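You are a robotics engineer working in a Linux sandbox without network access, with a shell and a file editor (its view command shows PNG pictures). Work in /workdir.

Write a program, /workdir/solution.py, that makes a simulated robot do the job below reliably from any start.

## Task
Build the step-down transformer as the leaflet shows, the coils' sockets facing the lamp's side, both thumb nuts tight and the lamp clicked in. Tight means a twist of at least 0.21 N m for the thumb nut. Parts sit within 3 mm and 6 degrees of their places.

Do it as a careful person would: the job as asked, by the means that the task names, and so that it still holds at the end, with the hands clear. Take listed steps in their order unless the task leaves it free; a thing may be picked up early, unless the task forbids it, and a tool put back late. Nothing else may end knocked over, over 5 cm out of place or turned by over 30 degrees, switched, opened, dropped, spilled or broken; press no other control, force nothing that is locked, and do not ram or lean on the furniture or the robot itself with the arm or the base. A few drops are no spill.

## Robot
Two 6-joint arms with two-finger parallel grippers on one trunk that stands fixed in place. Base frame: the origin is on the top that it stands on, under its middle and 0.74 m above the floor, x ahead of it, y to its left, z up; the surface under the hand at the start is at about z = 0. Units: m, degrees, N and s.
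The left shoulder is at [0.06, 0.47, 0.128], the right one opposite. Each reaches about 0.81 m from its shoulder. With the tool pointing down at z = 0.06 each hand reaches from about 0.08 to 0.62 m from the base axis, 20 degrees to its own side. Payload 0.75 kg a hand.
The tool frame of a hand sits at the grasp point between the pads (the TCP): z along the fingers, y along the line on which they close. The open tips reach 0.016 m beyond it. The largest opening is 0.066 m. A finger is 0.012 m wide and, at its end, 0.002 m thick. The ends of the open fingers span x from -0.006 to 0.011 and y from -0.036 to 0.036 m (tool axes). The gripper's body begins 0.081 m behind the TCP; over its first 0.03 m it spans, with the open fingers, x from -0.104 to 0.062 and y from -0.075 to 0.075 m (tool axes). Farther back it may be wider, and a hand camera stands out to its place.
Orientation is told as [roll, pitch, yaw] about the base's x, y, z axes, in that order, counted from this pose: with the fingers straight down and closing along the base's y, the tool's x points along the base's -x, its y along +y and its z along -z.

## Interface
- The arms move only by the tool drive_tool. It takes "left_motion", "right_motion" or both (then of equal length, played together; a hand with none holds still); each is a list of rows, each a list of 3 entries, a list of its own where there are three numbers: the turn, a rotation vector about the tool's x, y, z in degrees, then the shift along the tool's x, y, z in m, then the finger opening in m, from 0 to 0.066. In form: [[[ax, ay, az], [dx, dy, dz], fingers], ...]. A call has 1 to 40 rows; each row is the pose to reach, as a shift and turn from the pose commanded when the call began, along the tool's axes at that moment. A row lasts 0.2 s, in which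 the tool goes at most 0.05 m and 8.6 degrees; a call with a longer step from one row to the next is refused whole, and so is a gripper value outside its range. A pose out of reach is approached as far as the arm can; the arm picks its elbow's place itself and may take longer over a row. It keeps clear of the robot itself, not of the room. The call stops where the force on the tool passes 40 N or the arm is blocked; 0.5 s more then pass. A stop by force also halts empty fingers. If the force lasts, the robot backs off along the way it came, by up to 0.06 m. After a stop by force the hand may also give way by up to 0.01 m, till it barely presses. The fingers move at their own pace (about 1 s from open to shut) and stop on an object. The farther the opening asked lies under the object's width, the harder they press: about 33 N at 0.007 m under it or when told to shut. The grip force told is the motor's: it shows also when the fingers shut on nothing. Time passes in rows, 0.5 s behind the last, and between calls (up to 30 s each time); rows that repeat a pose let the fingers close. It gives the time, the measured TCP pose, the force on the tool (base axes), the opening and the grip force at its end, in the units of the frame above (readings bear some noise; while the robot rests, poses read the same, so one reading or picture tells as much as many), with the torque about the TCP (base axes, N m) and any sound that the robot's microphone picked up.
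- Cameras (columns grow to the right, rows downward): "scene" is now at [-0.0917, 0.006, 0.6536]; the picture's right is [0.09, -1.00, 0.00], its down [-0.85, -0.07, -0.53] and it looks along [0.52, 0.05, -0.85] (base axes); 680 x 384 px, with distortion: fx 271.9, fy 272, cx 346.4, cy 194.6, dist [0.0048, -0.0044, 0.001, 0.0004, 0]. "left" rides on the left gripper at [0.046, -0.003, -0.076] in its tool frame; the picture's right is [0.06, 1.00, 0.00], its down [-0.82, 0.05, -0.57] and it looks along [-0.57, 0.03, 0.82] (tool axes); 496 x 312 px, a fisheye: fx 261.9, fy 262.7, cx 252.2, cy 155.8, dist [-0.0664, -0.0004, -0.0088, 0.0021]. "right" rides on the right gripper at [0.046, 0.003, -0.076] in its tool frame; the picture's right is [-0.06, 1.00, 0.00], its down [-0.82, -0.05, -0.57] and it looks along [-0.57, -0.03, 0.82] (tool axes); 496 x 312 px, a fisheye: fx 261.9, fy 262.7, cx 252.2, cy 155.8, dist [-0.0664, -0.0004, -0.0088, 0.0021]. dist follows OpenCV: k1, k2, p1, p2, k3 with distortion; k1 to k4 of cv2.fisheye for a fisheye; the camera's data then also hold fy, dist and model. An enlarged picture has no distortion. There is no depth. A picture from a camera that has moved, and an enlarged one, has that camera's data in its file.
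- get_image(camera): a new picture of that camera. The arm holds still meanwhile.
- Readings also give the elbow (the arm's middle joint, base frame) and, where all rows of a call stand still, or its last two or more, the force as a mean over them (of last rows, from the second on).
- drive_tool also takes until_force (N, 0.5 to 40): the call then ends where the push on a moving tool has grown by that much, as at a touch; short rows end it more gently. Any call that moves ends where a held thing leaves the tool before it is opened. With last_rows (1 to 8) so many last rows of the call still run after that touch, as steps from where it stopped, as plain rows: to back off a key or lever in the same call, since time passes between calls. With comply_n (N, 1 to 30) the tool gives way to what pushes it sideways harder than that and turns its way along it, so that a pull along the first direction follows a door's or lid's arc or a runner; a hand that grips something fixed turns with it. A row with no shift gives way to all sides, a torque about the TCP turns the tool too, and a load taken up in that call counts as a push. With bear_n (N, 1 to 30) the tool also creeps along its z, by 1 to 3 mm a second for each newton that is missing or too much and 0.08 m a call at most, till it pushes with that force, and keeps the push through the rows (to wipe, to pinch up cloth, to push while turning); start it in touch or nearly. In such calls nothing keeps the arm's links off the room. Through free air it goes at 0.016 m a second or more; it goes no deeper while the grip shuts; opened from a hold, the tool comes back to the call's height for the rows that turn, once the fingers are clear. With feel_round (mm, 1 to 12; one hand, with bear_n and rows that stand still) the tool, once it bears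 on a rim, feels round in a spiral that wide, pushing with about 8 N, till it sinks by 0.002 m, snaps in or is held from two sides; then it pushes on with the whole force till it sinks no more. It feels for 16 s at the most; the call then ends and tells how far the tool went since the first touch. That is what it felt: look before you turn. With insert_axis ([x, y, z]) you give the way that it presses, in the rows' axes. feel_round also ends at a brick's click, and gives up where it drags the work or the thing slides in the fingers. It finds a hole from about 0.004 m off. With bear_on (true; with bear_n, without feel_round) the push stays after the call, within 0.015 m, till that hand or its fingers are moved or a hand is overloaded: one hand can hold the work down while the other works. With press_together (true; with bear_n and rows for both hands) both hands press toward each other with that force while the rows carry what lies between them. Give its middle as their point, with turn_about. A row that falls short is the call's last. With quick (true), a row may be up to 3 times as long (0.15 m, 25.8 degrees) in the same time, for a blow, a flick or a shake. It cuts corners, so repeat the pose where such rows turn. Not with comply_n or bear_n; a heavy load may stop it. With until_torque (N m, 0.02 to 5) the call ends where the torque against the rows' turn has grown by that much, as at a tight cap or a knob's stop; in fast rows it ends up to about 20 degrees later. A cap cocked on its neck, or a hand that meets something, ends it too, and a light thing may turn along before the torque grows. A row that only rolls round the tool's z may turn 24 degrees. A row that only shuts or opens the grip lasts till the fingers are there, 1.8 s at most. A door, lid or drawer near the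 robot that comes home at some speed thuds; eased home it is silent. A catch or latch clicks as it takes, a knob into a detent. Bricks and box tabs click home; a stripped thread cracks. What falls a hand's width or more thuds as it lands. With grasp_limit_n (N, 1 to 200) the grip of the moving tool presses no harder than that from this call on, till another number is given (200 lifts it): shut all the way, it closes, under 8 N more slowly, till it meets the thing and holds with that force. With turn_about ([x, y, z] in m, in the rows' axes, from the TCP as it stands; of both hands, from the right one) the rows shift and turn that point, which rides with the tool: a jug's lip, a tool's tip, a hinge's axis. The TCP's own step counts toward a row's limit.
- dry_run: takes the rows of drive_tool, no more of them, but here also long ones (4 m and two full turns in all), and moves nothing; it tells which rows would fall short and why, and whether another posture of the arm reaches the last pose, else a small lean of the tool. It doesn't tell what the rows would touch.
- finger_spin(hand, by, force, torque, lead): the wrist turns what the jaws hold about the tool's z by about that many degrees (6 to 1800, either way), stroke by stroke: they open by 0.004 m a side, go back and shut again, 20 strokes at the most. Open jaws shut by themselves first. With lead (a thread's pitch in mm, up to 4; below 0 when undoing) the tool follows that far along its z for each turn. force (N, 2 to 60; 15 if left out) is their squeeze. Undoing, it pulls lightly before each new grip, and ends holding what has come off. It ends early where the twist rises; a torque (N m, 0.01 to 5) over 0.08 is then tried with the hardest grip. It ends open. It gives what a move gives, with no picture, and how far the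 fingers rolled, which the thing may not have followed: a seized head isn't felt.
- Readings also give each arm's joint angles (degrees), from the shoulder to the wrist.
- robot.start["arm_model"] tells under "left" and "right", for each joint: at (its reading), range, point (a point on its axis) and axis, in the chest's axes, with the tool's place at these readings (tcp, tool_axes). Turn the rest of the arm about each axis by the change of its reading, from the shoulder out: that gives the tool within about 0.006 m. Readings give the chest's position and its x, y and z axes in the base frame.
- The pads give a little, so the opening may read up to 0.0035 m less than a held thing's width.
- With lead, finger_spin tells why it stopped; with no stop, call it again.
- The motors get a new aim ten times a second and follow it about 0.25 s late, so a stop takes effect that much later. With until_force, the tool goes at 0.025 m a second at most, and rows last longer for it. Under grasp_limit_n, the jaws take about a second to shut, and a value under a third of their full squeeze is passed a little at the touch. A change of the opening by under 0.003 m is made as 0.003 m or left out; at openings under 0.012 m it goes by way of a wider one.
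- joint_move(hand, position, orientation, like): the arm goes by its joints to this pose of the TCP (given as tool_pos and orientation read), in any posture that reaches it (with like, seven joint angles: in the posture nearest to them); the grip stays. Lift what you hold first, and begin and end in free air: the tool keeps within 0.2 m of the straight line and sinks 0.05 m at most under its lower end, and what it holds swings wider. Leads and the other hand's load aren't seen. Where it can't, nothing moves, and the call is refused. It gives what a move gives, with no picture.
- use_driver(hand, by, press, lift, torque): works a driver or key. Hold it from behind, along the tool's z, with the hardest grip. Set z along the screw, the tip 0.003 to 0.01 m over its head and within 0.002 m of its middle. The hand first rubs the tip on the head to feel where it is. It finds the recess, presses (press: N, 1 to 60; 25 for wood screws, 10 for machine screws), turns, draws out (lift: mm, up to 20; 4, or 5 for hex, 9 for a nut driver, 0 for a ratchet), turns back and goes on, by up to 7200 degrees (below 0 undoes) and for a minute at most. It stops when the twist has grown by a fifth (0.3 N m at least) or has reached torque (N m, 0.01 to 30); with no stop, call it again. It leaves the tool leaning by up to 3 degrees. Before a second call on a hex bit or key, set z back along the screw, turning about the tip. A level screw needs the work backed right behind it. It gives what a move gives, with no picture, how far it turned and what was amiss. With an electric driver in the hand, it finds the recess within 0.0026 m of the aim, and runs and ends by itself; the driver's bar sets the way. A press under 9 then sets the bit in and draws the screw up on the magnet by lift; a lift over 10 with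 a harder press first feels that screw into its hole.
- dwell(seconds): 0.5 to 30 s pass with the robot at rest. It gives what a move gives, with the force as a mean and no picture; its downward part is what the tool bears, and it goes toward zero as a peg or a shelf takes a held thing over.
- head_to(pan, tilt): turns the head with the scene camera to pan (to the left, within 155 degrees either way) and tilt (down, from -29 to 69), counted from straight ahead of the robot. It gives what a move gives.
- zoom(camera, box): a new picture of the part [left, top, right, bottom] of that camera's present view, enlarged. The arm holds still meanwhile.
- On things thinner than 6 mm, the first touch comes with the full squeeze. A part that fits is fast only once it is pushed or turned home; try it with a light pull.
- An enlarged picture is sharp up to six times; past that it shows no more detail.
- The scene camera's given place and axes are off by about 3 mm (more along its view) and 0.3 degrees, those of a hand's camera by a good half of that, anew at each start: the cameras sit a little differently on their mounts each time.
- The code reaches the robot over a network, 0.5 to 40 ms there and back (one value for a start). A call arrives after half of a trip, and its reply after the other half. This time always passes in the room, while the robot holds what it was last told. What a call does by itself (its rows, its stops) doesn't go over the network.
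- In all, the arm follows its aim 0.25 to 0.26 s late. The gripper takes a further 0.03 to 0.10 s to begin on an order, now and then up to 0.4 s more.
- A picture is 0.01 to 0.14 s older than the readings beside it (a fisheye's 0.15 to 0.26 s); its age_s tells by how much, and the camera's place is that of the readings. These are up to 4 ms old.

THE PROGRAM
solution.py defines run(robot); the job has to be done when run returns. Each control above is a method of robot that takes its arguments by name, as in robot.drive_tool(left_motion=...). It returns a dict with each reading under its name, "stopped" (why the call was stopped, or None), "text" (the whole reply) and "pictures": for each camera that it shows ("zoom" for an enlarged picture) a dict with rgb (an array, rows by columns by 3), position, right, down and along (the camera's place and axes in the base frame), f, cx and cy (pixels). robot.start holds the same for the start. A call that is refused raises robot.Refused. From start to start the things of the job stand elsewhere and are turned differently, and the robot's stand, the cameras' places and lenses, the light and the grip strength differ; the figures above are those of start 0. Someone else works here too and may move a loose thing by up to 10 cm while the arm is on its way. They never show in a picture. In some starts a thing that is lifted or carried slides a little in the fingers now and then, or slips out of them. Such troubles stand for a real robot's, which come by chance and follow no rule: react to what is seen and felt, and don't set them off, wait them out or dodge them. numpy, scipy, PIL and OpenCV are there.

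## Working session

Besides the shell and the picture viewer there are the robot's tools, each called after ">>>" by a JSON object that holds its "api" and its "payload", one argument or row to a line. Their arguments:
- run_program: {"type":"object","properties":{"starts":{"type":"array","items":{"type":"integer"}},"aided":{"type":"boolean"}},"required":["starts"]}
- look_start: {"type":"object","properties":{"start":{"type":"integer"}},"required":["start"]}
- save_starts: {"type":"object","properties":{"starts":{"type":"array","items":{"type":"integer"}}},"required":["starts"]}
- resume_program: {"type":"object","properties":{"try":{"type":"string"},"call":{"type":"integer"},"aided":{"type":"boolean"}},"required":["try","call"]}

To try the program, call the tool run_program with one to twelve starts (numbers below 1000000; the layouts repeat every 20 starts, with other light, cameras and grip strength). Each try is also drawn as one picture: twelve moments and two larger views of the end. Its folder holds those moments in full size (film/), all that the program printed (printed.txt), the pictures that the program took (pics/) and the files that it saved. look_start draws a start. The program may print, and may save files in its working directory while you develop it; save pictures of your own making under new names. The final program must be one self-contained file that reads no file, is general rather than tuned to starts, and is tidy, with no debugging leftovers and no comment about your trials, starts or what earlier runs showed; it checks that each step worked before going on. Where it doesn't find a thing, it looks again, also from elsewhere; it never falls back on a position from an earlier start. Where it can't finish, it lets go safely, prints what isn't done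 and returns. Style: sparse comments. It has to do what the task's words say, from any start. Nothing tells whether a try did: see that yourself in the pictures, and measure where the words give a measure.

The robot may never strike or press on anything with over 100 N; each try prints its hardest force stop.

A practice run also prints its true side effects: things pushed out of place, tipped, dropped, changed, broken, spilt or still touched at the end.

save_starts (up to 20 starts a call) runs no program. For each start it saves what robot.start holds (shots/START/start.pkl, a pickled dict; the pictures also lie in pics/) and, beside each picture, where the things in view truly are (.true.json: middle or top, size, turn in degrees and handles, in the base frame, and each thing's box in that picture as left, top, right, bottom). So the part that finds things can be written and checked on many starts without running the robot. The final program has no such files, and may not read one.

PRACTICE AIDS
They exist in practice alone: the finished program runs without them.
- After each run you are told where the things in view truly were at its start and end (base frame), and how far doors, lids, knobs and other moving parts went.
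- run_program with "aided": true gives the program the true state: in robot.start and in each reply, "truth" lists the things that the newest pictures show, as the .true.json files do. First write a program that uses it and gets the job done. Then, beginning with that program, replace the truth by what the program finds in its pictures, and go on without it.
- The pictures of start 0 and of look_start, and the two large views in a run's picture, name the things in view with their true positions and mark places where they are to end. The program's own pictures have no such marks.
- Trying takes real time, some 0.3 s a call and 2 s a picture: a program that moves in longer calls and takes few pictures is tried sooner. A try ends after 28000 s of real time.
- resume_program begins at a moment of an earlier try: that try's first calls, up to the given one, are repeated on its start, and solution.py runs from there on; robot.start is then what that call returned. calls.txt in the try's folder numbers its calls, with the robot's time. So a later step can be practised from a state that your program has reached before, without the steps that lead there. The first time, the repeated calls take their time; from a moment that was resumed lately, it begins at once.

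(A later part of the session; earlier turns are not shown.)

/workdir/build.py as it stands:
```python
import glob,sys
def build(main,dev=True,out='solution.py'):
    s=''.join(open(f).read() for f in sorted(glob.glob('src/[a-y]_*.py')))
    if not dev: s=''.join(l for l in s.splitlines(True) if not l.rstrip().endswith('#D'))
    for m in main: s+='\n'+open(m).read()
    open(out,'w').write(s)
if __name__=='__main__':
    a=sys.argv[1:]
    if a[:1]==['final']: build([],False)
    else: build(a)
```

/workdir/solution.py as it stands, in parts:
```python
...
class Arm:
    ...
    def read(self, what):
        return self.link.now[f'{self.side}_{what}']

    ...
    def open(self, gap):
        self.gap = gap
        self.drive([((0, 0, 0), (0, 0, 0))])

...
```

>>> {"api": "run_program", "payload": {
  "starts": [81,96,93,82,86,88,94,99],
  "aided": true
}}

```text
start 81: the program ran to its end; ended at 1090 s after 715 calls; force stops 0; side effects: none; picture: runs/039_start81/film.png
truly, at the start (base frame, m): horseshoe core middle [0.098, 0.068, 0.038], turned 133.0 degrees; red coil middle [0.296, 0.284, 0.025], turned 140.0 degrees; blue coil middle [0.321, -0.335, 0.025], turned -51.0 degrees; core yoke middle [0.263, -0.107, 0.01], turned -98.0 degrees; clamp bar middle [0.145, 0.25, 0.005], turned 69.0 degrees; thumb nut middle [0.149, -0.101, 0.009], turned -15.0 degrees; thumb nut middle [0.355, -0.19, 0.009], turned 157.0 degrees; plug-in lamp middle [0.429, -0.209, 0.014], turned 128.0 degrees; transformer foot middle [0.295, 0.1, 0.066], turned -90.0 degrees; leaflet middle [0.564, 0.147, 0.133], turned -88.0 degrees; green coil middle [0.37, 0.4, 0.025], turned -82.0 degrees
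truly, at the end (base frame, m): horseshoe core middle [0.31, 0.1, 0.054], turned -90.0 degrees; red coil middle [0.31, 0.135, 0.061], turned -90.0 degrees; blue coil middle [0.311, 0.065, 0.061], turned -90.0 degrees; core yoke middle [0.309, 0.1, 0.102], turned -90.0 degrees; clamp bar middle [0.31, 0.1, 0.117], turned 90.0 degrees; thumb nut middle [0.31, 0.182, 0.131], turned 2.0 degrees; thumb nut middle [0.31, 0.018, 0.131], turned -160.0 degrees; plug-in lamp middle [0.258, 0.04, 0.038], turned 75.0 degrees; green coil middle [0.37, 0.4, 0.025], turned -82.0 degrees
Trying the core again: test back out.
Trying the red coil again: the left arm was stopped: stopped in row 5 (left hand): the held thing left the tool; the commanded pose is now the measured one.
Trying the red coil again: the left arm was stopped: stopped in row 2 (left hand): the held thing left the tool; the commanded pose is now the measured one.
Trying the red coil again: test back out.
Trying the blue coil again: test back out.
Trying the yoke again: test back out.
Trying the yoke again: the right arm was stopped: stopped in row 4 (right hand): the held thing left the tool; the commanded pose is now the measured one.
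Trying the clamp bar again: test back out.
Trying the left thumb nut again: test back out.
The left thumb nut is tight at 0.40 N m.
Trying the right thumb nut again: test back out.
The right thumb nut is tight at 0.43 N m.
Trying the lamp again: test back out.
The lamp clicked in.
The transformer is built.

start 96: the program ran to its end; ended at 1181 s after 733 calls; force stops 0; side effects: none; picture: runs/039_start96/film.png
truly, at the start (base frame, m): horseshoe core middle [0.294, 0.31, 0.038], turned -166.0 degrees; red coil middle [0.423, 0.249, 0.025], turned -104.0 degrees; blue coil middle [0.392, -0.159, 0.025], turned 120.0 degrees; core yoke middle [0.091, 0.071, 0.01], turned -85.0 degrees; clamp bar middle [0.087, 0.292, 0.005], turned -157.0 degrees; thumb nut middle [0.311, -0.122, 0.009], turned 120.0 degrees; thumb nut middle [0.326, -0.328, 0.009], turned 168.0 degrees; plug-in lamp middle [0.161, 0.039, 0.014], turned 101.0 degrees; transformer foot middle [0.295, 0.1, 0.066], turned -90.0 degrees; green coil middle [0.37, 0.4, 0.025], turned -82.0 degrees; leaflet middle [0.577, 0.108, 0.133], turned -91.0 degrees
truly, at the end (base frame, m): horseshoe core middle [0.31, 0.1, 0.054], turned -90.0 degrees; red coil middle [0.311, 0.135, 0.061], turned -90.0 degrees; blue coil middle [0.311, 0.065, 0.061], turned -90.0 degrees; core yoke middle [0.31, 0.1, 0.102], turned 91.0 degrees; clamp bar middle [0.311, 0.099, 0.117], turned 90.0 degrees; thumb nut middle [0.31, 0.182, 0.131], turned 131.0 degrees; thumb nut middle [0.31, 0.018, 0.131], turned -21.0 degrees; plug-in lamp middle [0.258, 0.04, 0.038], turned -41.0 degrees; green coil middle [0.37, 0.4, 0.025], turned -82.0 degrees
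Trying the core again: test back out.
Trying the red coil again: the red coil is not where it was.
Trying the red coil again: test back out.
Trying the blue coil again: test back out.
Trying the yoke again: test back out.
Trying the clamp bar again: test back out.
Trying the left thumb nut again: test back out.
The left thumb nut is tight at 0.33 N m.
Trying the right thumb nut again: test back out.
The right thumb nut is tight at 0.42 N m.
Trying the lamp again: test back out.
The lamp clicked in.
The transformer is built.

start 93: the program ran to its end; ended at 1025 s after 679 calls; force stops 0; side effects: none; picture: runs/039_start93/film.png
truly, at the start (base frame, m): horseshoe core middle [0.301, 0.26, 0.038], turned -43.0 degrees; red coil middle [0.415, -0.069, 0.025], turned 114.0 degrees; blue coil middle [0.438, -0.227, 0.025], turned -125.0 degrees; core yoke middle [0.256, -0.135, 0.01], turned 41.0 degrees; clamp bar middle [0.171, 0.281, 0.005], turned 57.0 degrees; thumb nut middle [0.083, -0.027, 0.009], turned 143.0 degrees; thumb nut middle [0.24, -0.345, 0.009], turned -77.0 degrees; plug-in lamp middle [0.168, 0.139, 0.014], turned -147.0 degrees; transformer foot middle [0.295, 0.05, 0.066], turned -90.0 degrees; leaflet middle [0.576, 0.064, 0.133], turned -91.0 degrees; green coil middle [0.37, 0.35, 0.025], turned -82.0 degrees
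truly, at the end (base frame, m): horseshoe core middle [0.31, 0.05, 0.054], turned 90.0 degrees; red coil middle [0.311, 0.085, 0.061], turned -90.0 degrees; blue coil middle [0.311, 0.015, 0.061], turned -90.0 degrees; core yoke middle [0.309, 0.051, 0.102], turned 90.0 degrees; clamp bar middle [0.31, 0.051, 0.117], turned 90.0 degrees; thumb nut middle [0.31, 0.132, 0.131], turned 83.0 degrees; thumb nut middle [0.31, -0.032, 0.131], turned 146.0 degrees; plug-in lamp middle [0.258, -0.01, 0.038], turned -163.0 degrees; green coil middle [0.37, 0.35, 0.025], turned -82.0 degrees
Trying the core again: test back out.
Trying the red coil again: test back out.
Trying the blue coil again: test back out.
Trying the yoke again: test back out.
Trying the clamp bar again: the left arm was stopped: stopped in row 5 (left hand): the held thing left the tool; the commanded pose is now the measured one.
Trying the clamp bar again: test back out.
Trying the left thumb nut again: test back out.
The left thumb nut is tight at 0.38 N m.
Trying the right thumb nut again: test back out.
The right thumb nut is tight at 0.34 N m.
Trying the lamp again: test back out.
The lamp clicked in.
The transformer is built.

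start 82: the program ran to its end; ended at 1046 s after 707 calls; force stops 0; side effects: none; picture: runs/039_start82/film.png
truly, at the start (base frame, m): horseshoe core middle [0.197, 0.008, 0.038], turned 30.0 degrees; red coil middle [0.473, 0.052, 0.025], turned -28.0 degrees; blue coil middle [0.178, -0.174, 0.025], turned 16.0 degrees; core yoke middle [0.609, -0.289, 0.01], turned 125.0 degrees; clamp bar middle [0.298, 0.25, 0.005], turned 97.0 degrees; thumb nut middle [0.282, -0.199, 0.009], turned -47.0 degrees; thumb nut middle [0.094, -0.195, 0.009], turned 146.0 degrees; plug-in lamp middle [0.197, -0.088, 0.014], turned 94.0 degrees; green coil middle [0.42, 0.25, 0.025], turned -82.0 degrees; transformer foot middle [0.345, -0.05, 0.066], turned -90.0 degrees; leaflet middle [0.633, 0.0, 0.133], turned -89.0 degrees
truly, at the end (base frame, m): horseshoe core middle [0.36, -0.05, 0.054], turned 90.0 degrees; red coil middle [0.36, -0.015, 0.061], turned -90.0 degrees; blue coil middle [0.36, -0.085, 0.061], turned -90.0 degrees; core yoke middle [0.361, -0.05, 0.102], turned -90.0 degrees; clamp bar middle [0.36, -0.049, 0.117], turned 90.0 degrees; thumb nut middle [0.36, -0.132, 0.131], turned 97.0 degrees; thumb nut middle [0.36, 0.032, 0.131], turned -101.0 degrees; plug-in lamp middle [0.308, -0.11, 0.038], turned 110.0 degrees; green coil middle [0.42, 0.25, 0.025], turned -82.0 degrees
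Trying the core again: test back out.
Trying the red coil again: test back out.
Trying the blue coil again: test back out.
Trying the yoke again: test back out.
Trying the clamp bar again: test back out.
Trying the left thumb nut again: test back out.
The left thumb nut is tight at 0.39 N m.
Trying the right thumb nut again: test back out.
The right thumb nut is tight at 0.43 N m.
Trying the lamp again: test back out.
The lamp clicked in.
The transformer is built.

start 86: the program ran to its end; ended at 1320 s after 817 calls; force stops 0; side effects: none; picture: runs/039_start86/film.png
truly, at the start (base frame, m): horseshoe core middle [0.068, 0.193, 0.038], turned -67.0 degrees; red coil middle [-0.024, 0.127, 0.025], turned -1.0 degrees; blue coil middle [0.243, -0.262, 0.025], turned -14.0 degrees; core yoke middle [0.071, -0.186, 0.01], turned 126.0 degrees; clamp bar middle [0.244, 0.103, 0.005], turned -86.0 degrees; thumb nut middle [0.139, -0.285, 0.009], turned 151.0 degrees; thumb nut middle [0.365, -0.252, 0.009], turned -82.0 degrees; plug-in lamp middle [0.062, -0.312, 0.014], turned -146.0 degrees; leaflet middle [0.429, 0.005, 0.133], turned -92.0 degrees; transformer foot middle [0.145, 0.0, 0.066], turned -90.0 degrees; green coil middle [0.22, 0.3, 0.025], turned -82.0 degrees
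truly, at the end (base frame, m): horseshoe core middle [0.16, 0.0, 0.054], turned 90.0 degrees; red coil middle [0.159, 0.035, 0.061], turned -90.0 degrees; blue coil middle [0.159, -0.035, 0.061], turned -90.0 degrees; core yoke middle [0.159, -0.001, 0.102], turned -90.0 degrees; clamp bar middle [0.159, -0.001, 0.117], turned -90.0 degrees; thumb nut middle [0.16, -0.082, 0.131], turned -143.0 degrees; thumb nut middle [0.16, 0.082, 0.131], turned -43.0 degrees; plug-in lamp middle [0.108, -0.06, 0.038], turned -110.0 degrees; green coil middle [0.22, 0.3, 0.025], turned -82.0 degrees
Trying the core again: test back out.
Trying the red coil again: test back out.
Trying the red coil again: the left arm was stopped: stopped in row 9 (left hand): the held thing left the tool; the commanded pose is now the measured one.
Trying the blue coil again: test back out.
Trying the yoke again: the right arm was stopped: stopped in row 5 (right hand): the held thing left the tool; the commanded pose is now the measured one.
Trying the yoke again: test back out.
Trying the clamp bar again: test back out.
Trying the left thumb nut again: test back out.
The left thumb nut is tight at 0.33 N m.
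Trying the right thumb nut again: test back out.
The right thumb nut is tight at 0.32 N m.
Trying the lamp again: test back out.
The lamp clicked in.
The transformer is built.

start 88: the program ran to its end; ended at 980 s after 690 calls; force stops 0; side effects: none; picture: runs/039_start88/film.png
truly, at the start (base frame, m): horseshoe core middle [0.333, 0.294, 0.038], turned -66.0 degrees; red coil middle [0.449, 0.212, 0.025], turned -111.0 degrees; blue coil middle [0.201, -0.314, 0.025], turned -133.0 degrees; core yoke middle [0.119, -0.037, 0.01], turned -143.0 degrees; clamp bar middle [0.141, 0.28, 0.005], turned 87.0 degrees; thumb nut middle [0.462, -0.053, 0.009], turned -26.0 degrees; thumb nut middle [0.365, -0.259, 0.009], turned -76.0 degrees; plug-in lamp middle [0.452, 0.057, 0.014], turned -105.0 degrees; transformer foot middle [0.345, 0.05, 0.066], turned -90.0 degrees; green coil middle [0.42, 0.35, 0.025], turned -82.0 degrees; leaflet middle [0.621, 0.052, 0.133], turned -90.0 degrees
truly, at the end (base frame, m): horseshoe core middle [0.36, 0.05, 0.054], turned -90.0 degrees; red coil middle [0.361, 0.085, 0.061], turned -90.0 degrees; blue coil middle [0.36, 0.015, 0.061], turned -90.0 degrees; core yoke middle [0.36, 0.05, 0.102], turned -90.0 degrees; clamp bar middle [0.36, 0.049, 0.117], turned -90.0 degrees; thumb nut middle [0.36, 0.132, 0.131], turned -120.0 degrees; thumb nut middle [0.36, -0.032, 0.131], turned -143.0 degrees; plug-in lamp middle [0.308, -0.01, 0.038], turned 155.0 degrees; green coil middle [0.42, 0.35, 0.025], turned -82.0 degrees
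Trying the core again: test lower.
Trying the core again: the core is not where it was.
Trying the core again: test redo.
Trying the red coil again: test redo.
Trying the blue coil again: test redo.
Trying the yoke again: test redo.
Trying the clamp bar again: test lower.
Trying the clamp bar again: test redo.
Trying the left thumb nut again: test lower.
Trying the left thumb nut again: the left thumb nut is not where it was.
The left thumb nut is tight at 0.36 N m.
The right thumb nut is tight at 0.39 N m.
The lamp clicked in.
The transformer is built.

start 94: the program ran to its end; ended at 960 s after 639 calls; force stops 0; side effects: none; picture: runs/039_start94/film.png
truly, at the start (base frame, m): horseshoe core middle [0.22, -0.01, 0.038], turned -52.0 degrees; red coil middle [0.355, 0.13, 0.025], turned 24.0 degrees; blue coil middle [0.473, -0.158, 0.025], turned 96.0 degrees; core yoke middle [0.412, -0.326, 0.01], turned 138.0 degrees; clamp bar middle [0.233, 0.259, 0.005], turned 114.0 degrees; thumb nut middle [0.263, -0.241, 0.009], turned -175.0 degrees; thumb nut middle [0.494, -0.374, 0.009], turned -66.0 degrees; plug-in lamp middle [0.209, -0.132, 0.014], turned 139.0 degrees; transformer foot middle [0.345, -0.05, 0.066], turned -90.0 degrees; green coil middle [0.42, 0.25, 0.025], turned -82.0 degrees; leaflet middle [0.616, -0.013, 0.133], turned -90.0 degrees
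truly, at the end (base frame, m): horseshoe core middle [0.36, -0.051, 0.054], turned -90.0 degrees; red coil middle [0.359, -0.016, 0.061], turned -90.0 degrees; blue coil middle [0.36, -0.086, 0.061], turned -90.0 degrees; core yoke middle [0.359, -0.05, 0.102], turned -90.0 degrees; clamp bar middle [0.359, -0.051, 0.117], turned -90.0 degrees; thumb nut middle [0.36, 0.032, 0.131], turned -55.0 degrees; thumb nut middle [0.36, -0.132, 0.131], turned -133.0 degrees; plug-in lamp middle [0.308, -0.11, 0.038], turned -175.0 degrees; green coil middle [0.42, 0.25, 0.025], turned -82.0 degrees
Trying the core again: test lower.
Trying the core again: test redo.
Trying the red coil again: test redo.
Trying the blue coil again: test redo.
Trying the yoke again: test redo.
Trying the clamp bar again: the fingers did not get the clamp bar.
Trying the clamp bar again: test lower.
Trying the clamp bar again: test redo.
Trying the left thumb nut again: test lower.
The left thumb nut is tight at 0.32 N m.
The right thumb nut is tight at 0.33 N m.
The lamp clicked in.
The transformer is built.

start 99: the program ran to its end; ended at 946 s after 640 calls; force stops 0; side effects: none; picture: runs/039_start99/film.png
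truly, at the start (base frame, m): horseshoe core middle [0.46, 0.089, 0.038], turned 55.0 degrees; red coil middle [0.363, 0.228, 0.025], turned 34.0 degrees; blue coil middle [0.149, -0.118, 0.025], turned -175.0 degrees; core yoke middle [0.479, -0.258, 0.01], turned -61.0 degrees; clamp bar middle [0.242, 0.286, 0.005], turned -92.0 degrees; thumb nut middle [0.403, -0.277, 0.009], turned 165.0 degrees; thumb nut middle [0.311, -0.16, 0.009], turned -19.0 degrees; plug-in lamp middle [0.22, -0.047, 0.014], turned -116.0 degrees; transformer foot middle [0.345, 0.05, 0.066], turned -90.0 degrees; leaflet middle [0.611, 0.076, 0.133], turned -90.0 degrees; green coil middle [0.42, 0.35, 0.025], turned -82.0 degrees
truly, at the end (base frame, m): horseshoe core middle [0.36, 0.05, 0.054], turned 90.0 degrees; red coil middle [0.36, 0.085, 0.061], turned -90.0 degrees; blue coil middle [0.359, 0.015, 0.061], turned -90.0 degrees; core yoke middle [0.359, 0.049, 0.102], turned 90.0 degrees; clamp bar middle [0.361, 0.049, 0.117], turned -90.0 degrees; thumb nut middle [0.36, -0.032, 0.131], turned -72.0 degrees; thumb nut middle [0.36, 0.132, 0.131], turned -27.0 degrees; plug-in lamp middle [0.308, -0.01, 0.038], turned -180.0 degrees; green coil middle [0.42, 0.35, 0.025], turned -82.0 degrees
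Trying the core again: test lower.
Trying the core again: test redo.
Trying the red coil again: test redo.
Trying the blue coil again: the blue coil is not where it was.
Trying the blue coil again: test redo.
Trying the yoke again: test redo.
Trying the clamp bar again: test lower.
Trying the clamp bar again: test redo.
Trying the left thumb nut again: test lower.
The left thumb nut is tight at 0.42 N m.
The right thumb nut is tight at 0.33 N m.
The lamp clicked in.
The transformer is built.
```

```bash
cd /workdir && python3 build.py final && python3 tmp/unused.py; wc -l solution.py; grep -nE 'note\(|snap\(|checkpoint|DEV|truth|traceback|#D|open\(|pickle|np\.load|np\.save|imwrite|imread' solution.py; cp solution.py tmp/final_2.py; python3 -c "import ast;ast.parse(open('solution.py').read());print('ok')"
```

```text
undefined []
longest lines [(130, 606), (130, 571), (129, 1486), (129, 1389), (129, 1013), (127, 1812), (126, 1025), (126, 375)]
2131 solution.py
932:    def open(self, gap):
1641:        arm.open(0.05)
1713:    arm.open(arm.free_gap)
1731:    arm.open(arm.free_gap)
1951:            arm.open(self.gap)
1990:            arm.open(self.gap)
2024:        arm.open(0.009)
ok
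```

```bash
cd /workdir; ls src; cat rs.sh lg.sh
```

```text
a_geom.py
b_shapes.py
c_fit.py
d_kin.py
e_arm.py
f_things.py
g_eyes.py
h_plan.py
i_work.py
j_main.py
#!/bin/bash
# rs.sh run...: troubles and results
for r in "$@"; do for d in runs/${r}*; do echo "== $d"; grep -E "TROUBLE|heard|STOPPED|REFUSED|Error|searched.*False|CHECKPOINT END" $d/log.txt | cut -c1-${W:-150}; grep RESULT $d/log.txt | awk '{i=index($0,"["); j=index($0,"]"); split(substr($0,i+1,j-i-1),a," "); printf "%s:%s(%s %s %s) ", $3, substr($0,i-5,4), a[1],a[2],a[3]} END{print ""}'; done; done
#!/bin/bash
# lg.sh run [from-regex]: compact log
sed -n "/${2:-.}/,\$p" runs/$1*/log.txt | cut -c1-${W:-230} | grep -v "^[0-9]* route" | awk '!($2=="held" && $1==last){print} {last=($2=="held")?$1:-1}' | sed 's/\[(array(//; s/   */ /g'
```

>>> {"api": "run_program", "payload": {
  "starts": [200,201,202,203,204,205,206,207,208,209]
}}

```text
start 200: the program ran to its end; ended at 625 s after 422 calls; force stops 0; side effects: none; picture: runs/040_start200/film.png
truly, at the start (base frame, m): horseshoe core middle [0.242, 0.32, 0.038], turned -65.0 degrees; red coil middle [0.411, 0.078, 0.025], turned -45.0 degrees; blue coil middle [0.162, -0.15, 0.025], turned -175.0 degrees; core yoke middle [0.217, -0.255, 0.01], turned -143.0 degrees; clamp bar middle [0.068, 0.227, 0.005], turned -21.0 degrees; thumb nut middle [0.367, -0.143, 0.009], turned 169.0 degrees; thumb nut middle [0.093, 0.047, 0.009], turned -72.0 degrees; plug-in lamp middle [0.18, 0.097, 0.014], turned -105.0 degrees; green coil middle [0.37, 0.35, 0.025], turned -82.0 degrees; transformer foot middle [0.295, 0.05, 0.066], turned -90.0 degrees
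truly, at the end (base frame, m): horseshoe core middle [0.31, 0.05, 0.054], turned 90.0 degrees; red coil middle [0.31, 0.085, 0.061], turned -90.0 degrees; blue coil middle [0.31, 0.015, 0.061], turned -90.0 degrees; core yoke middle [0.311, 0.049, 0.102], turned -89.0 degrees; clamp bar middle [0.311, 0.049, 0.117], turned -90.0 degrees; thumb nut middle [0.31, -0.032, 0.131], turned -98.0 degrees; thumb nut middle [0.31, 0.132, 0.131], turned 120.0 degrees; plug-in lamp middle [0.258, -0.01, 0.038], turned 177.0 degrees; green coil middle [0.37, 0.35, 0.025], turned -82.0 degrees
Trying the clamp bar again: the clamp bar is not where it was.
The left thumb nut is tight at 0.33 N m.
The right thumb nut is tight at 0.43 N m.
The lamp clicked in.
The transformer is built.

start 201: the program ran to its end; ended at 652 s after 433 calls; force stops 0; side effects: none; picture: runs/040_start201/film.png
truly, at the start (base frame, m): horseshoe core middle [0.098, 0.068, 0.038], turned 133.0 degrees; red coil middle [0.296, 0.284, 0.025], turned 140.0 degrees; blue coil middle [0.321, -0.335, 0.025], turned -51.0 degrees; core yoke middle [0.263, -0.107, 0.01], turned -98.0 degrees; clamp bar middle [0.145, 0.25, 0.005], turned 69.0 degrees; thumb nut middle [0.149, -0.101, 0.009], turned -15.0 degrees; thumb nut middle [0.355, -0.19, 0.009], turned 157.0 degrees; plug-in lamp middle [0.429, -0.209, 0.014], turned 128.0 degrees; transformer foot middle [0.295, 0.1, 0.066], turned -90.0 degrees; leaflet middle [0.564, 0.147, 0.133], turned -88.0 degrees; green coil middle [0.37, 0.4, 0.025], turned -82.0 degrees
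truly, at the end (base frame, m): horseshoe core middle [0.31, 0.1, 0.054], turned 90.0 degrees; red coil middle [0.311, 0.135, 0.061], turned -90.0 degrees; blue coil middle [0.311, 0.065, 0.061], turned -90.0 degrees; core yoke middle [0.31, 0.1, 0.102], turned -90.0 degrees; clamp bar middle [0.311, 0.099, 0.117], turned 90.0 degrees; thumb nut middle [0.31, 0.182, 0.131], turned 177.0 degrees; thumb nut middle [0.31, 0.018, 0.131], turned 38.0 degrees; plug-in lamp middle [0.258, 0.04, 0.038], turned -180.0 degrees; green coil middle [0.37, 0.4, 0.025], turned -82.0 degrees
The left thumb nut is tight at 0.45 N m.
The right thumb nut is tight at 0.35 N m.
The lamp clicked in.
The transformer is built.

start 202: the program ran to its end; ended at 620 s after 405 calls; force stops 0; side effects: none; picture: runs/040_start202/film.png
truly, at the start (base frame, m): horseshoe core middle [0.197, 0.008, 0.038], turned 30.0 degrees; red coil middle [0.473, 0.052, 0.025], turned -28.0 degrees; blue coil middle [0.178, -0.174, 0.025], turned 16.0 degrees; core yoke middle [0.609, -0.289, 0.01], turned 125.0 degrees; clamp bar middle [0.298, 0.25, 0.005], turned 97.0 degrees; thumb nut middle [0.282, -0.199, 0.009], turned -47.0 degrees; thumb nut middle [0.094, -0.195, 0.009], turned 146.0 degrees; plug-in lamp middle [0.197, -0.088, 0.014], turned 94.0 degrees; transformer foot middle [0.345, -0.05, 0.066], turned -90.0 degrees; green coil middle [0.42, 0.25, 0.025], turned -82.0 degrees; leaflet middle [0.633, 0.0, 0.133], turned -89.0 degrees
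truly, at the end (base frame, m): horseshoe core middle [0.36, -0.05, 0.054], turned -90.0 degrees; red coil middle [0.361, -0.015, 0.061], turned -90.0 degrees; blue coil middle [0.36, -0.085, 0.061], turned -90.0 degrees; core yoke middle [0.359, -0.05, 0.102], turned -90.0 degrees; clamp bar middle [0.359, -0.05, 0.117], turned 90.0 degrees; thumb nut middle [0.36, -0.132, 0.131], turned 51.0 degrees; thumb nut middle [0.36, 0.032, 0.131], turned 80.0 degrees; plug-in lamp middle [0.308, -0.11, 0.038], turned -168.0 degrees; green coil middle [0.42, 0.25, 0.025], turned -82.0 degrees
The left thumb nut is tight at 0.42 N m.
The right thumb nut is tight at 0.41 N m.
The lamp clicked in.
The transformer is built.

start 203: the program ran to its end; ended at 742 s after 479 calls; force stops 0; side effects: none; picture: runs/040_start203/film.png
truly, at the start (base frame, m): horseshoe core middle [0.319, 0.232, 0.038], turned -174.0 degrees; red coil middle [0.123, 0.332, 0.025], turned -158.0 degrees; blue coil middle [0.231, -0.153, 0.025], turned 152.0 degrees; core yoke middle [0.451, 0.139, 0.01], turned 117.0 degrees; clamp bar middle [0.11, 0.155, 0.005], turned 45.0 degrees; thumb nut middle [0.376, -0.171, 0.009], turned 48.0 degrees; thumb nut middle [0.371, -0.302, 0.009], turned 10.0 degrees; plug-in lamp middle [0.402, -0.11, 0.014], turned -39.0 degrees; transformer foot middle [0.345, 0.05, 0.066], turned -90.0 degrees; green coil middle [0.42, 0.35, 0.025], turned -82.0 degrees; leaflet middle [0.615, 0.116, 0.133], turned -90.0 degrees
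truly, at the end (base frame, m): horseshoe core middle [0.36, 0.05, 0.054], turned 90.0 degrees; red coil middle [0.361, 0.085, 0.061], turned -90.0 degrees; blue coil middle [0.361, 0.015, 0.061], turned -90.0 degrees; core yoke middle [0.361, 0.05, 0.102], turned -89.0 degrees; clamp bar middle [0.361, 0.049, 0.117], turned 90.0 degrees; thumb nut middle [0.36, 0.132, 0.131], turned -69.0 degrees; thumb nut middle [0.36, -0.032, 0.131], turned 117.0 degrees; plug-in lamp middle [0.308, -0.01, 0.038], turned 179.0 degrees; green coil middle [0.42, 0.35, 0.025], turned -82.0 degrees
Trying the yoke again: the yoke is not where it was.
The left thumb nut is tight at 0.36 N m.
The right thumb nut is tight at 0.35 N m.
The lamp clicked in.
The transformer is built.

start 204: the program ran to its end; ended at 676 s after 427 calls; force stops 0; side effects: none; picture: runs/040_start204/film.png
truly, at the start (base frame, m): horseshoe core middle [0.397, 0.157, 0.038], turned 69.0 degrees; red coil middle [0.486, -0.017, 0.025], turned 77.0 degrees; blue coil middle [0.342, -0.275, 0.025], turned -130.0 degrees; core yoke middle [0.261, -0.409, 0.01], turned 89.0 degrees; clamp bar middle [0.243, 0.189, 0.005], turned 41.0 degrees; thumb nut middle [0.396, -0.435, 0.009], turned 136.0 degrees; thumb nut middle [0.199, -0.29, 0.009], turned 28.0 degrees; plug-in lamp middle [0.263, -0.204, 0.014], turned 166.0 degrees; transformer foot middle [0.345, -0.05, 0.066], turned -90.0 degrees; green coil middle [0.42, 0.25, 0.025], turned -82.0 degrees; leaflet middle [0.629, -0.091, 0.133], turned -91.0 degrees
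truly, at the end (base frame, m): horseshoe core middle [0.36, -0.05, 0.054], turned -90.0 degrees; red coil middle [0.361, -0.015, 0.061], turned -90.0 degrees; blue coil middle [0.361, -0.085, 0.061], turned -90.0 degrees; core yoke middle [0.36, -0.051, 0.102], turned 90.0 degrees; clamp bar middle [0.361, -0.05, 0.117], turned -90.0 degrees; thumb nut middle [0.36, -0.132, 0.131], turned -93.0 degrees; thumb nut middle [0.36, 0.032, 0.131], turned -90.0 degrees; plug-in lamp middle [0.308, -0.11, 0.038], turned -177.0 degrees; green coil middle [0.42, 0.25, 0.025], turned -82.0 degrees
The left thumb nut is tight at 0.36 N m.
The right thumb nut is tight at 0.39 N m.
The lamp clicked in.
The transformer is built.

start 205: the program ran to its end; ended at 787 s after 510 calls; force stops 0; side effects: none; picture: runs/040_start205/film.png
truly, at the start (base frame, m): horseshoe core middle [0.333, 0.218, 0.038], turned 27.0 degrees; red coil middle [0.422, -0.038, 0.025], turned -49.0 degrees; blue coil middle [0.116, -0.211, 0.025], turned -48.0 degrees; core yoke middle [0.334, -0.277, 0.01], turned 165.0 degrees; clamp bar middle [0.025, 0.181, 0.005], turned 35.0 degrees; thumb nut middle [0.438, -0.201, 0.009], turned -112.0 degrees; thumb nut middle [0.315, -0.2, 0.009], turned 138.0 degrees; plug-in lamp middle [0.184, -0.037, 0.014], turned -136.0 degrees; transformer foot middle [0.295, 0.0, 0.066], turned -90.0 degrees; green coil middle [0.37, 0.3, 0.025], turned -82.0 degrees; leaflet middle [0.579, 0.013, 0.133], turned -90.0 degrees
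truly, at the end (base frame, m): horseshoe core middle [0.31, -0.001, 0.054], turned -90.0 degrees; red coil middle [0.311, 0.034, 0.061], turned -90.0 degrees; blue coil middle [0.31, -0.036, 0.061], turned -90.0 degrees; core yoke middle [0.31, 0.0, 0.102], turned -90.0 degrees; clamp bar middle [0.31, 0.001, 0.117], turned -90.0 degrees; thumb nut middle [0.31, -0.082, 0.131], turned -5.0 degrees; thumb nut middle [0.31, 0.082, 0.131], turned 76.0 degrees; plug-in lamp middle [0.258, -0.06, 0.038], turned 180.0 degrees; green coil middle [0.37, 0.3, 0.025], turned -82.0 degrees
Trying the core again: the left arm was stopped: stopped in row 5 (left hand): the held thing left the tool; the commanded pose is now the measured one.
Trying the red coil again: the right arm was stopped: stopped in row 6 (right hand): the held thing left the tool; the commanded pose is now the measured one.
The left thumb nut is tight at 0.38 N m.
The right thumb nut is tight at 0.44 N m.
The lamp clicked in.
The transformer is built.

start 206: the program ran to its end; ended at 729 s after 454 calls; force stops 0; side effects: none; picture: runs/040_start206/film.png
truly, at the start (base frame, m): horseshoe core middle [0.068, 0.193, 0.038], turned -67.0 degrees; red coil middle [-0.024, 0.127, 0.025], turned -1.0 degrees; blue coil middle [0.243, -0.262, 0.025], turned -14.0 degrees; core yoke middle [0.071, -0.186, 0.01], turned 126.0 degrees; clamp bar middle [0.244, 0.103, 0.005], turned -86.0 degrees; thumb nut middle [0.139, -0.285, 0.009], turned 151.0 degrees; thumb nut middle [0.365, -0.252, 0.009], turned -82.0 degrees; plug-in lamp middle [0.062, -0.312, 0.014], turned -146.0 degrees; leaflet middle [0.429, 0.005, 0.133], turned -92.0 degrees; transformer foot middle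 [0.145, 0.0, 0.066], turned -90.0 degrees; green coil middle [0.22, 0.3, 0.025], turned -82.0 degrees
truly, at the end (base frame, m): horseshoe core middle [0.16, 0.0, 0.054], turned -90.0 degrees; red coil middle [0.161, 0.035, 0.061], turned -90.0 degrees; blue coil middle [0.16, -0.035, 0.061], turned -90.0 degrees; core yoke middle [0.16, 0.0, 0.102], turned -90.0 degrees; clamp bar middle [0.161, 0.001, 0.117], turned -90.0 degrees; thumb nut middle [0.16, -0.082, 0.131], turned -48.0 degrees; thumb nut middle [0.16, 0.082, 0.131], turned -59.0 degrees; plug-in lamp middle [0.108, -0.06, 0.038], turned -174.0 degrees; green coil middle [0.22, 0.3, 0.025], turned -82.0 degrees
Trying the clamp bar again: the clamp bar is not where it was.
The left thumb nut is tight at 0.33 N m.
The right thumb nut is tight at 0.33 N m.
The lamp clicked in.
The transformer is built.

start 207: the program ran to its end; ended at 689 s after 429 calls; force stops 0; side effects: none; picture: runs/040_start207/film.png
truly, at the start (base frame, m): horseshoe core middle [0.415, 0.069, 0.038], turned -151.0 degrees; red coil middle [0.172, 0.077, 0.025], turned 165.0 degrees; blue coil middle [0.385, -0.342, 0.025], turned -40.0 degrees; core yoke middle [0.136, -0.029, 0.01], turned -169.0 degrees; clamp bar middle [0.182, 0.264, 0.005], turned -46.0 degrees; thumb nut middle [0.535, -0.206, 0.009], turned -110.0 degrees; thumb nut middle [0.37, -0.188, 0.009], turned -13.0 degrees; plug-in lamp middle [0.258, -0.174, 0.014], turned 62.0 degrees; transformer foot middle [0.295, 0.05, 0.066], turned -90.0 degrees; leaflet middle [0.578, 0.096, 0.133], turned -91.0 degrees; green coil middle [0.37, 0.35, 0.025], turned -82.0 degrees
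truly, at the end (base frame, m): horseshoe core middle [0.31, 0.05, 0.054], turned 90.0 degrees; red coil middle [0.311, 0.085, 0.061], turned -90.0 degrees; blue coil middle [0.311, 0.015, 0.061], turned -90.0 degrees; core yoke middle [0.31, 0.05, 0.102], turned -91.0 degrees; clamp bar middle [0.311, 0.049, 0.117], turned -90.0 degrees; thumb nut middle [0.31, -0.032, 0.131], turned 144.0 degrees; thumb nut middle [0.31, 0.132, 0.131], turned 55.0 degrees; plug-in lamp middle [0.258, -0.01, 0.038], turned 153.0 degrees; green coil middle [0.37, 0.35, 0.025], turned -82.0 degrees
The left thumb nut is tight at 0.36 N m.
The right thumb nut is tight at 0.44 N m.
The lamp clicked in.
The transformer is built.

start 208: the program ran to its end; ended at 725 s after 461 calls; force stops 0; side effects: none; picture: runs/040_start208/film.png
truly, at the start (base frame, m): horseshoe core middle [0.333, 0.294, 0.038], turned -66.0 degrees; red coil middle [0.449, 0.212, 0.025], turned -111.0 degrees; blue coil middle [0.201, -0.314, 0.025], turned -133.0 degrees; core yoke middle [0.119, -0.037, 0.01], turned -143.0 degrees; clamp bar middle [0.141, 0.28, 0.005], turned 87.0 degrees; thumb nut middle [0.462, -0.053, 0.009], turned -26.0 degrees; thumb nut middle [0.365, -0.259, 0.009], turned -76.0 degrees; plug-in lamp middle [0.452, 0.057, 0.014], turned -105.0 degrees; transformer foot middle [0.345, 0.05, 0.066], turned -90.0 degrees; green coil middle [0.42, 0.35, 0.025], turned -82.0 degrees; leaflet middle [0.621, 0.052, 0.133], turned -90.0 degrees
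truly, at the end (base frame, m): horseshoe core middle [0.36, 0.05, 0.054], turned -90.0 degrees; red coil middle [0.359, 0.085, 0.061], turned -90.0 degrees; blue coil middle [0.36, 0.015, 0.061], turned -90.0 degrees; core yoke middle [0.361, 0.05, 0.102], turned 91.0 degrees; clamp bar middle [0.36, 0.05, 0.117], turned -90.0 degrees; thumb nut middle [0.36, 0.132, 0.131], turned 34.0 degrees; thumb nut middle [0.36, -0.032, 0.131], turned 47.0 degrees; plug-in lamp middle [0.308, -0.01, 0.038], turned -166.0 degrees; green coil middle [0.42, 0.35, 0.025], turned -82.0 degrees
The left thumb nut is tight at 0.37 N m.
The right thumb nut is tight at 0.32 N m.
The lamp clicked in.
The transformer is built.

start 209: the program ran to its end; ended at 675 s after 414 calls; force stops 0; side effects: none; picture: runs/040_start209/film.png
truly, at the start (base frame, m): horseshoe core middle [0.303, 0.217, 0.038], turned -155.0 degrees; red coil middle [0.125, 0.165, 0.025], turned 43.0 degrees; blue coil middle [0.162, -0.105, 0.025], turned 22.0 degrees; core yoke middle [0.256, -0.167, 0.01], turned -27.0 degrees; clamp bar middle [0.187, 0.325, 0.005], turned -171.0 degrees; thumb nut middle [0.264, -0.349, 0.009], turned 176.0 degrees; thumb nut middle [0.426, -0.101, 0.009], turned -126.0 degrees; plug-in lamp middle [0.525, -0.201, 0.014], turned -111.0 degrees; green coil middle [0.37, 0.35, 0.025], turned -82.0 degrees; transformer foot middle [0.295, 0.05, 0.066], turned -90.0 degrees; leaflet middle [0.556, 0.165, 0.133], turned -90.0 degrees
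truly, at the end (base frame, m): horseshoe core middle [0.31, 0.05, 0.054], turned 90.0 degrees; red coil middle [0.311, 0.085, 0.061], turned -90.0 degrees; blue coil middle [0.31, 0.015, 0.061], turned -90.0 degrees; core yoke middle [0.309, 0.05, 0.102], turned 90.0 degrees; clamp bar middle [0.31, 0.05, 0.117], turned -90.0 degrees; thumb nut middle [0.31, -0.032, 0.131], turned -40.0 degrees; thumb nut middle [0.31, 0.132, 0.131], turned 178.0 degrees; plug-in lamp middle [0.258, -0.01, 0.038], turned 172.0 degrees; green coil middle [0.37, 0.35, 0.025], turned -82.0 degrees
The left thumb nut is tight at 0.39 N m.
The right thumb nut is tight at 0.42 N m.
The lamp clicked in.
The transformer is built.
```

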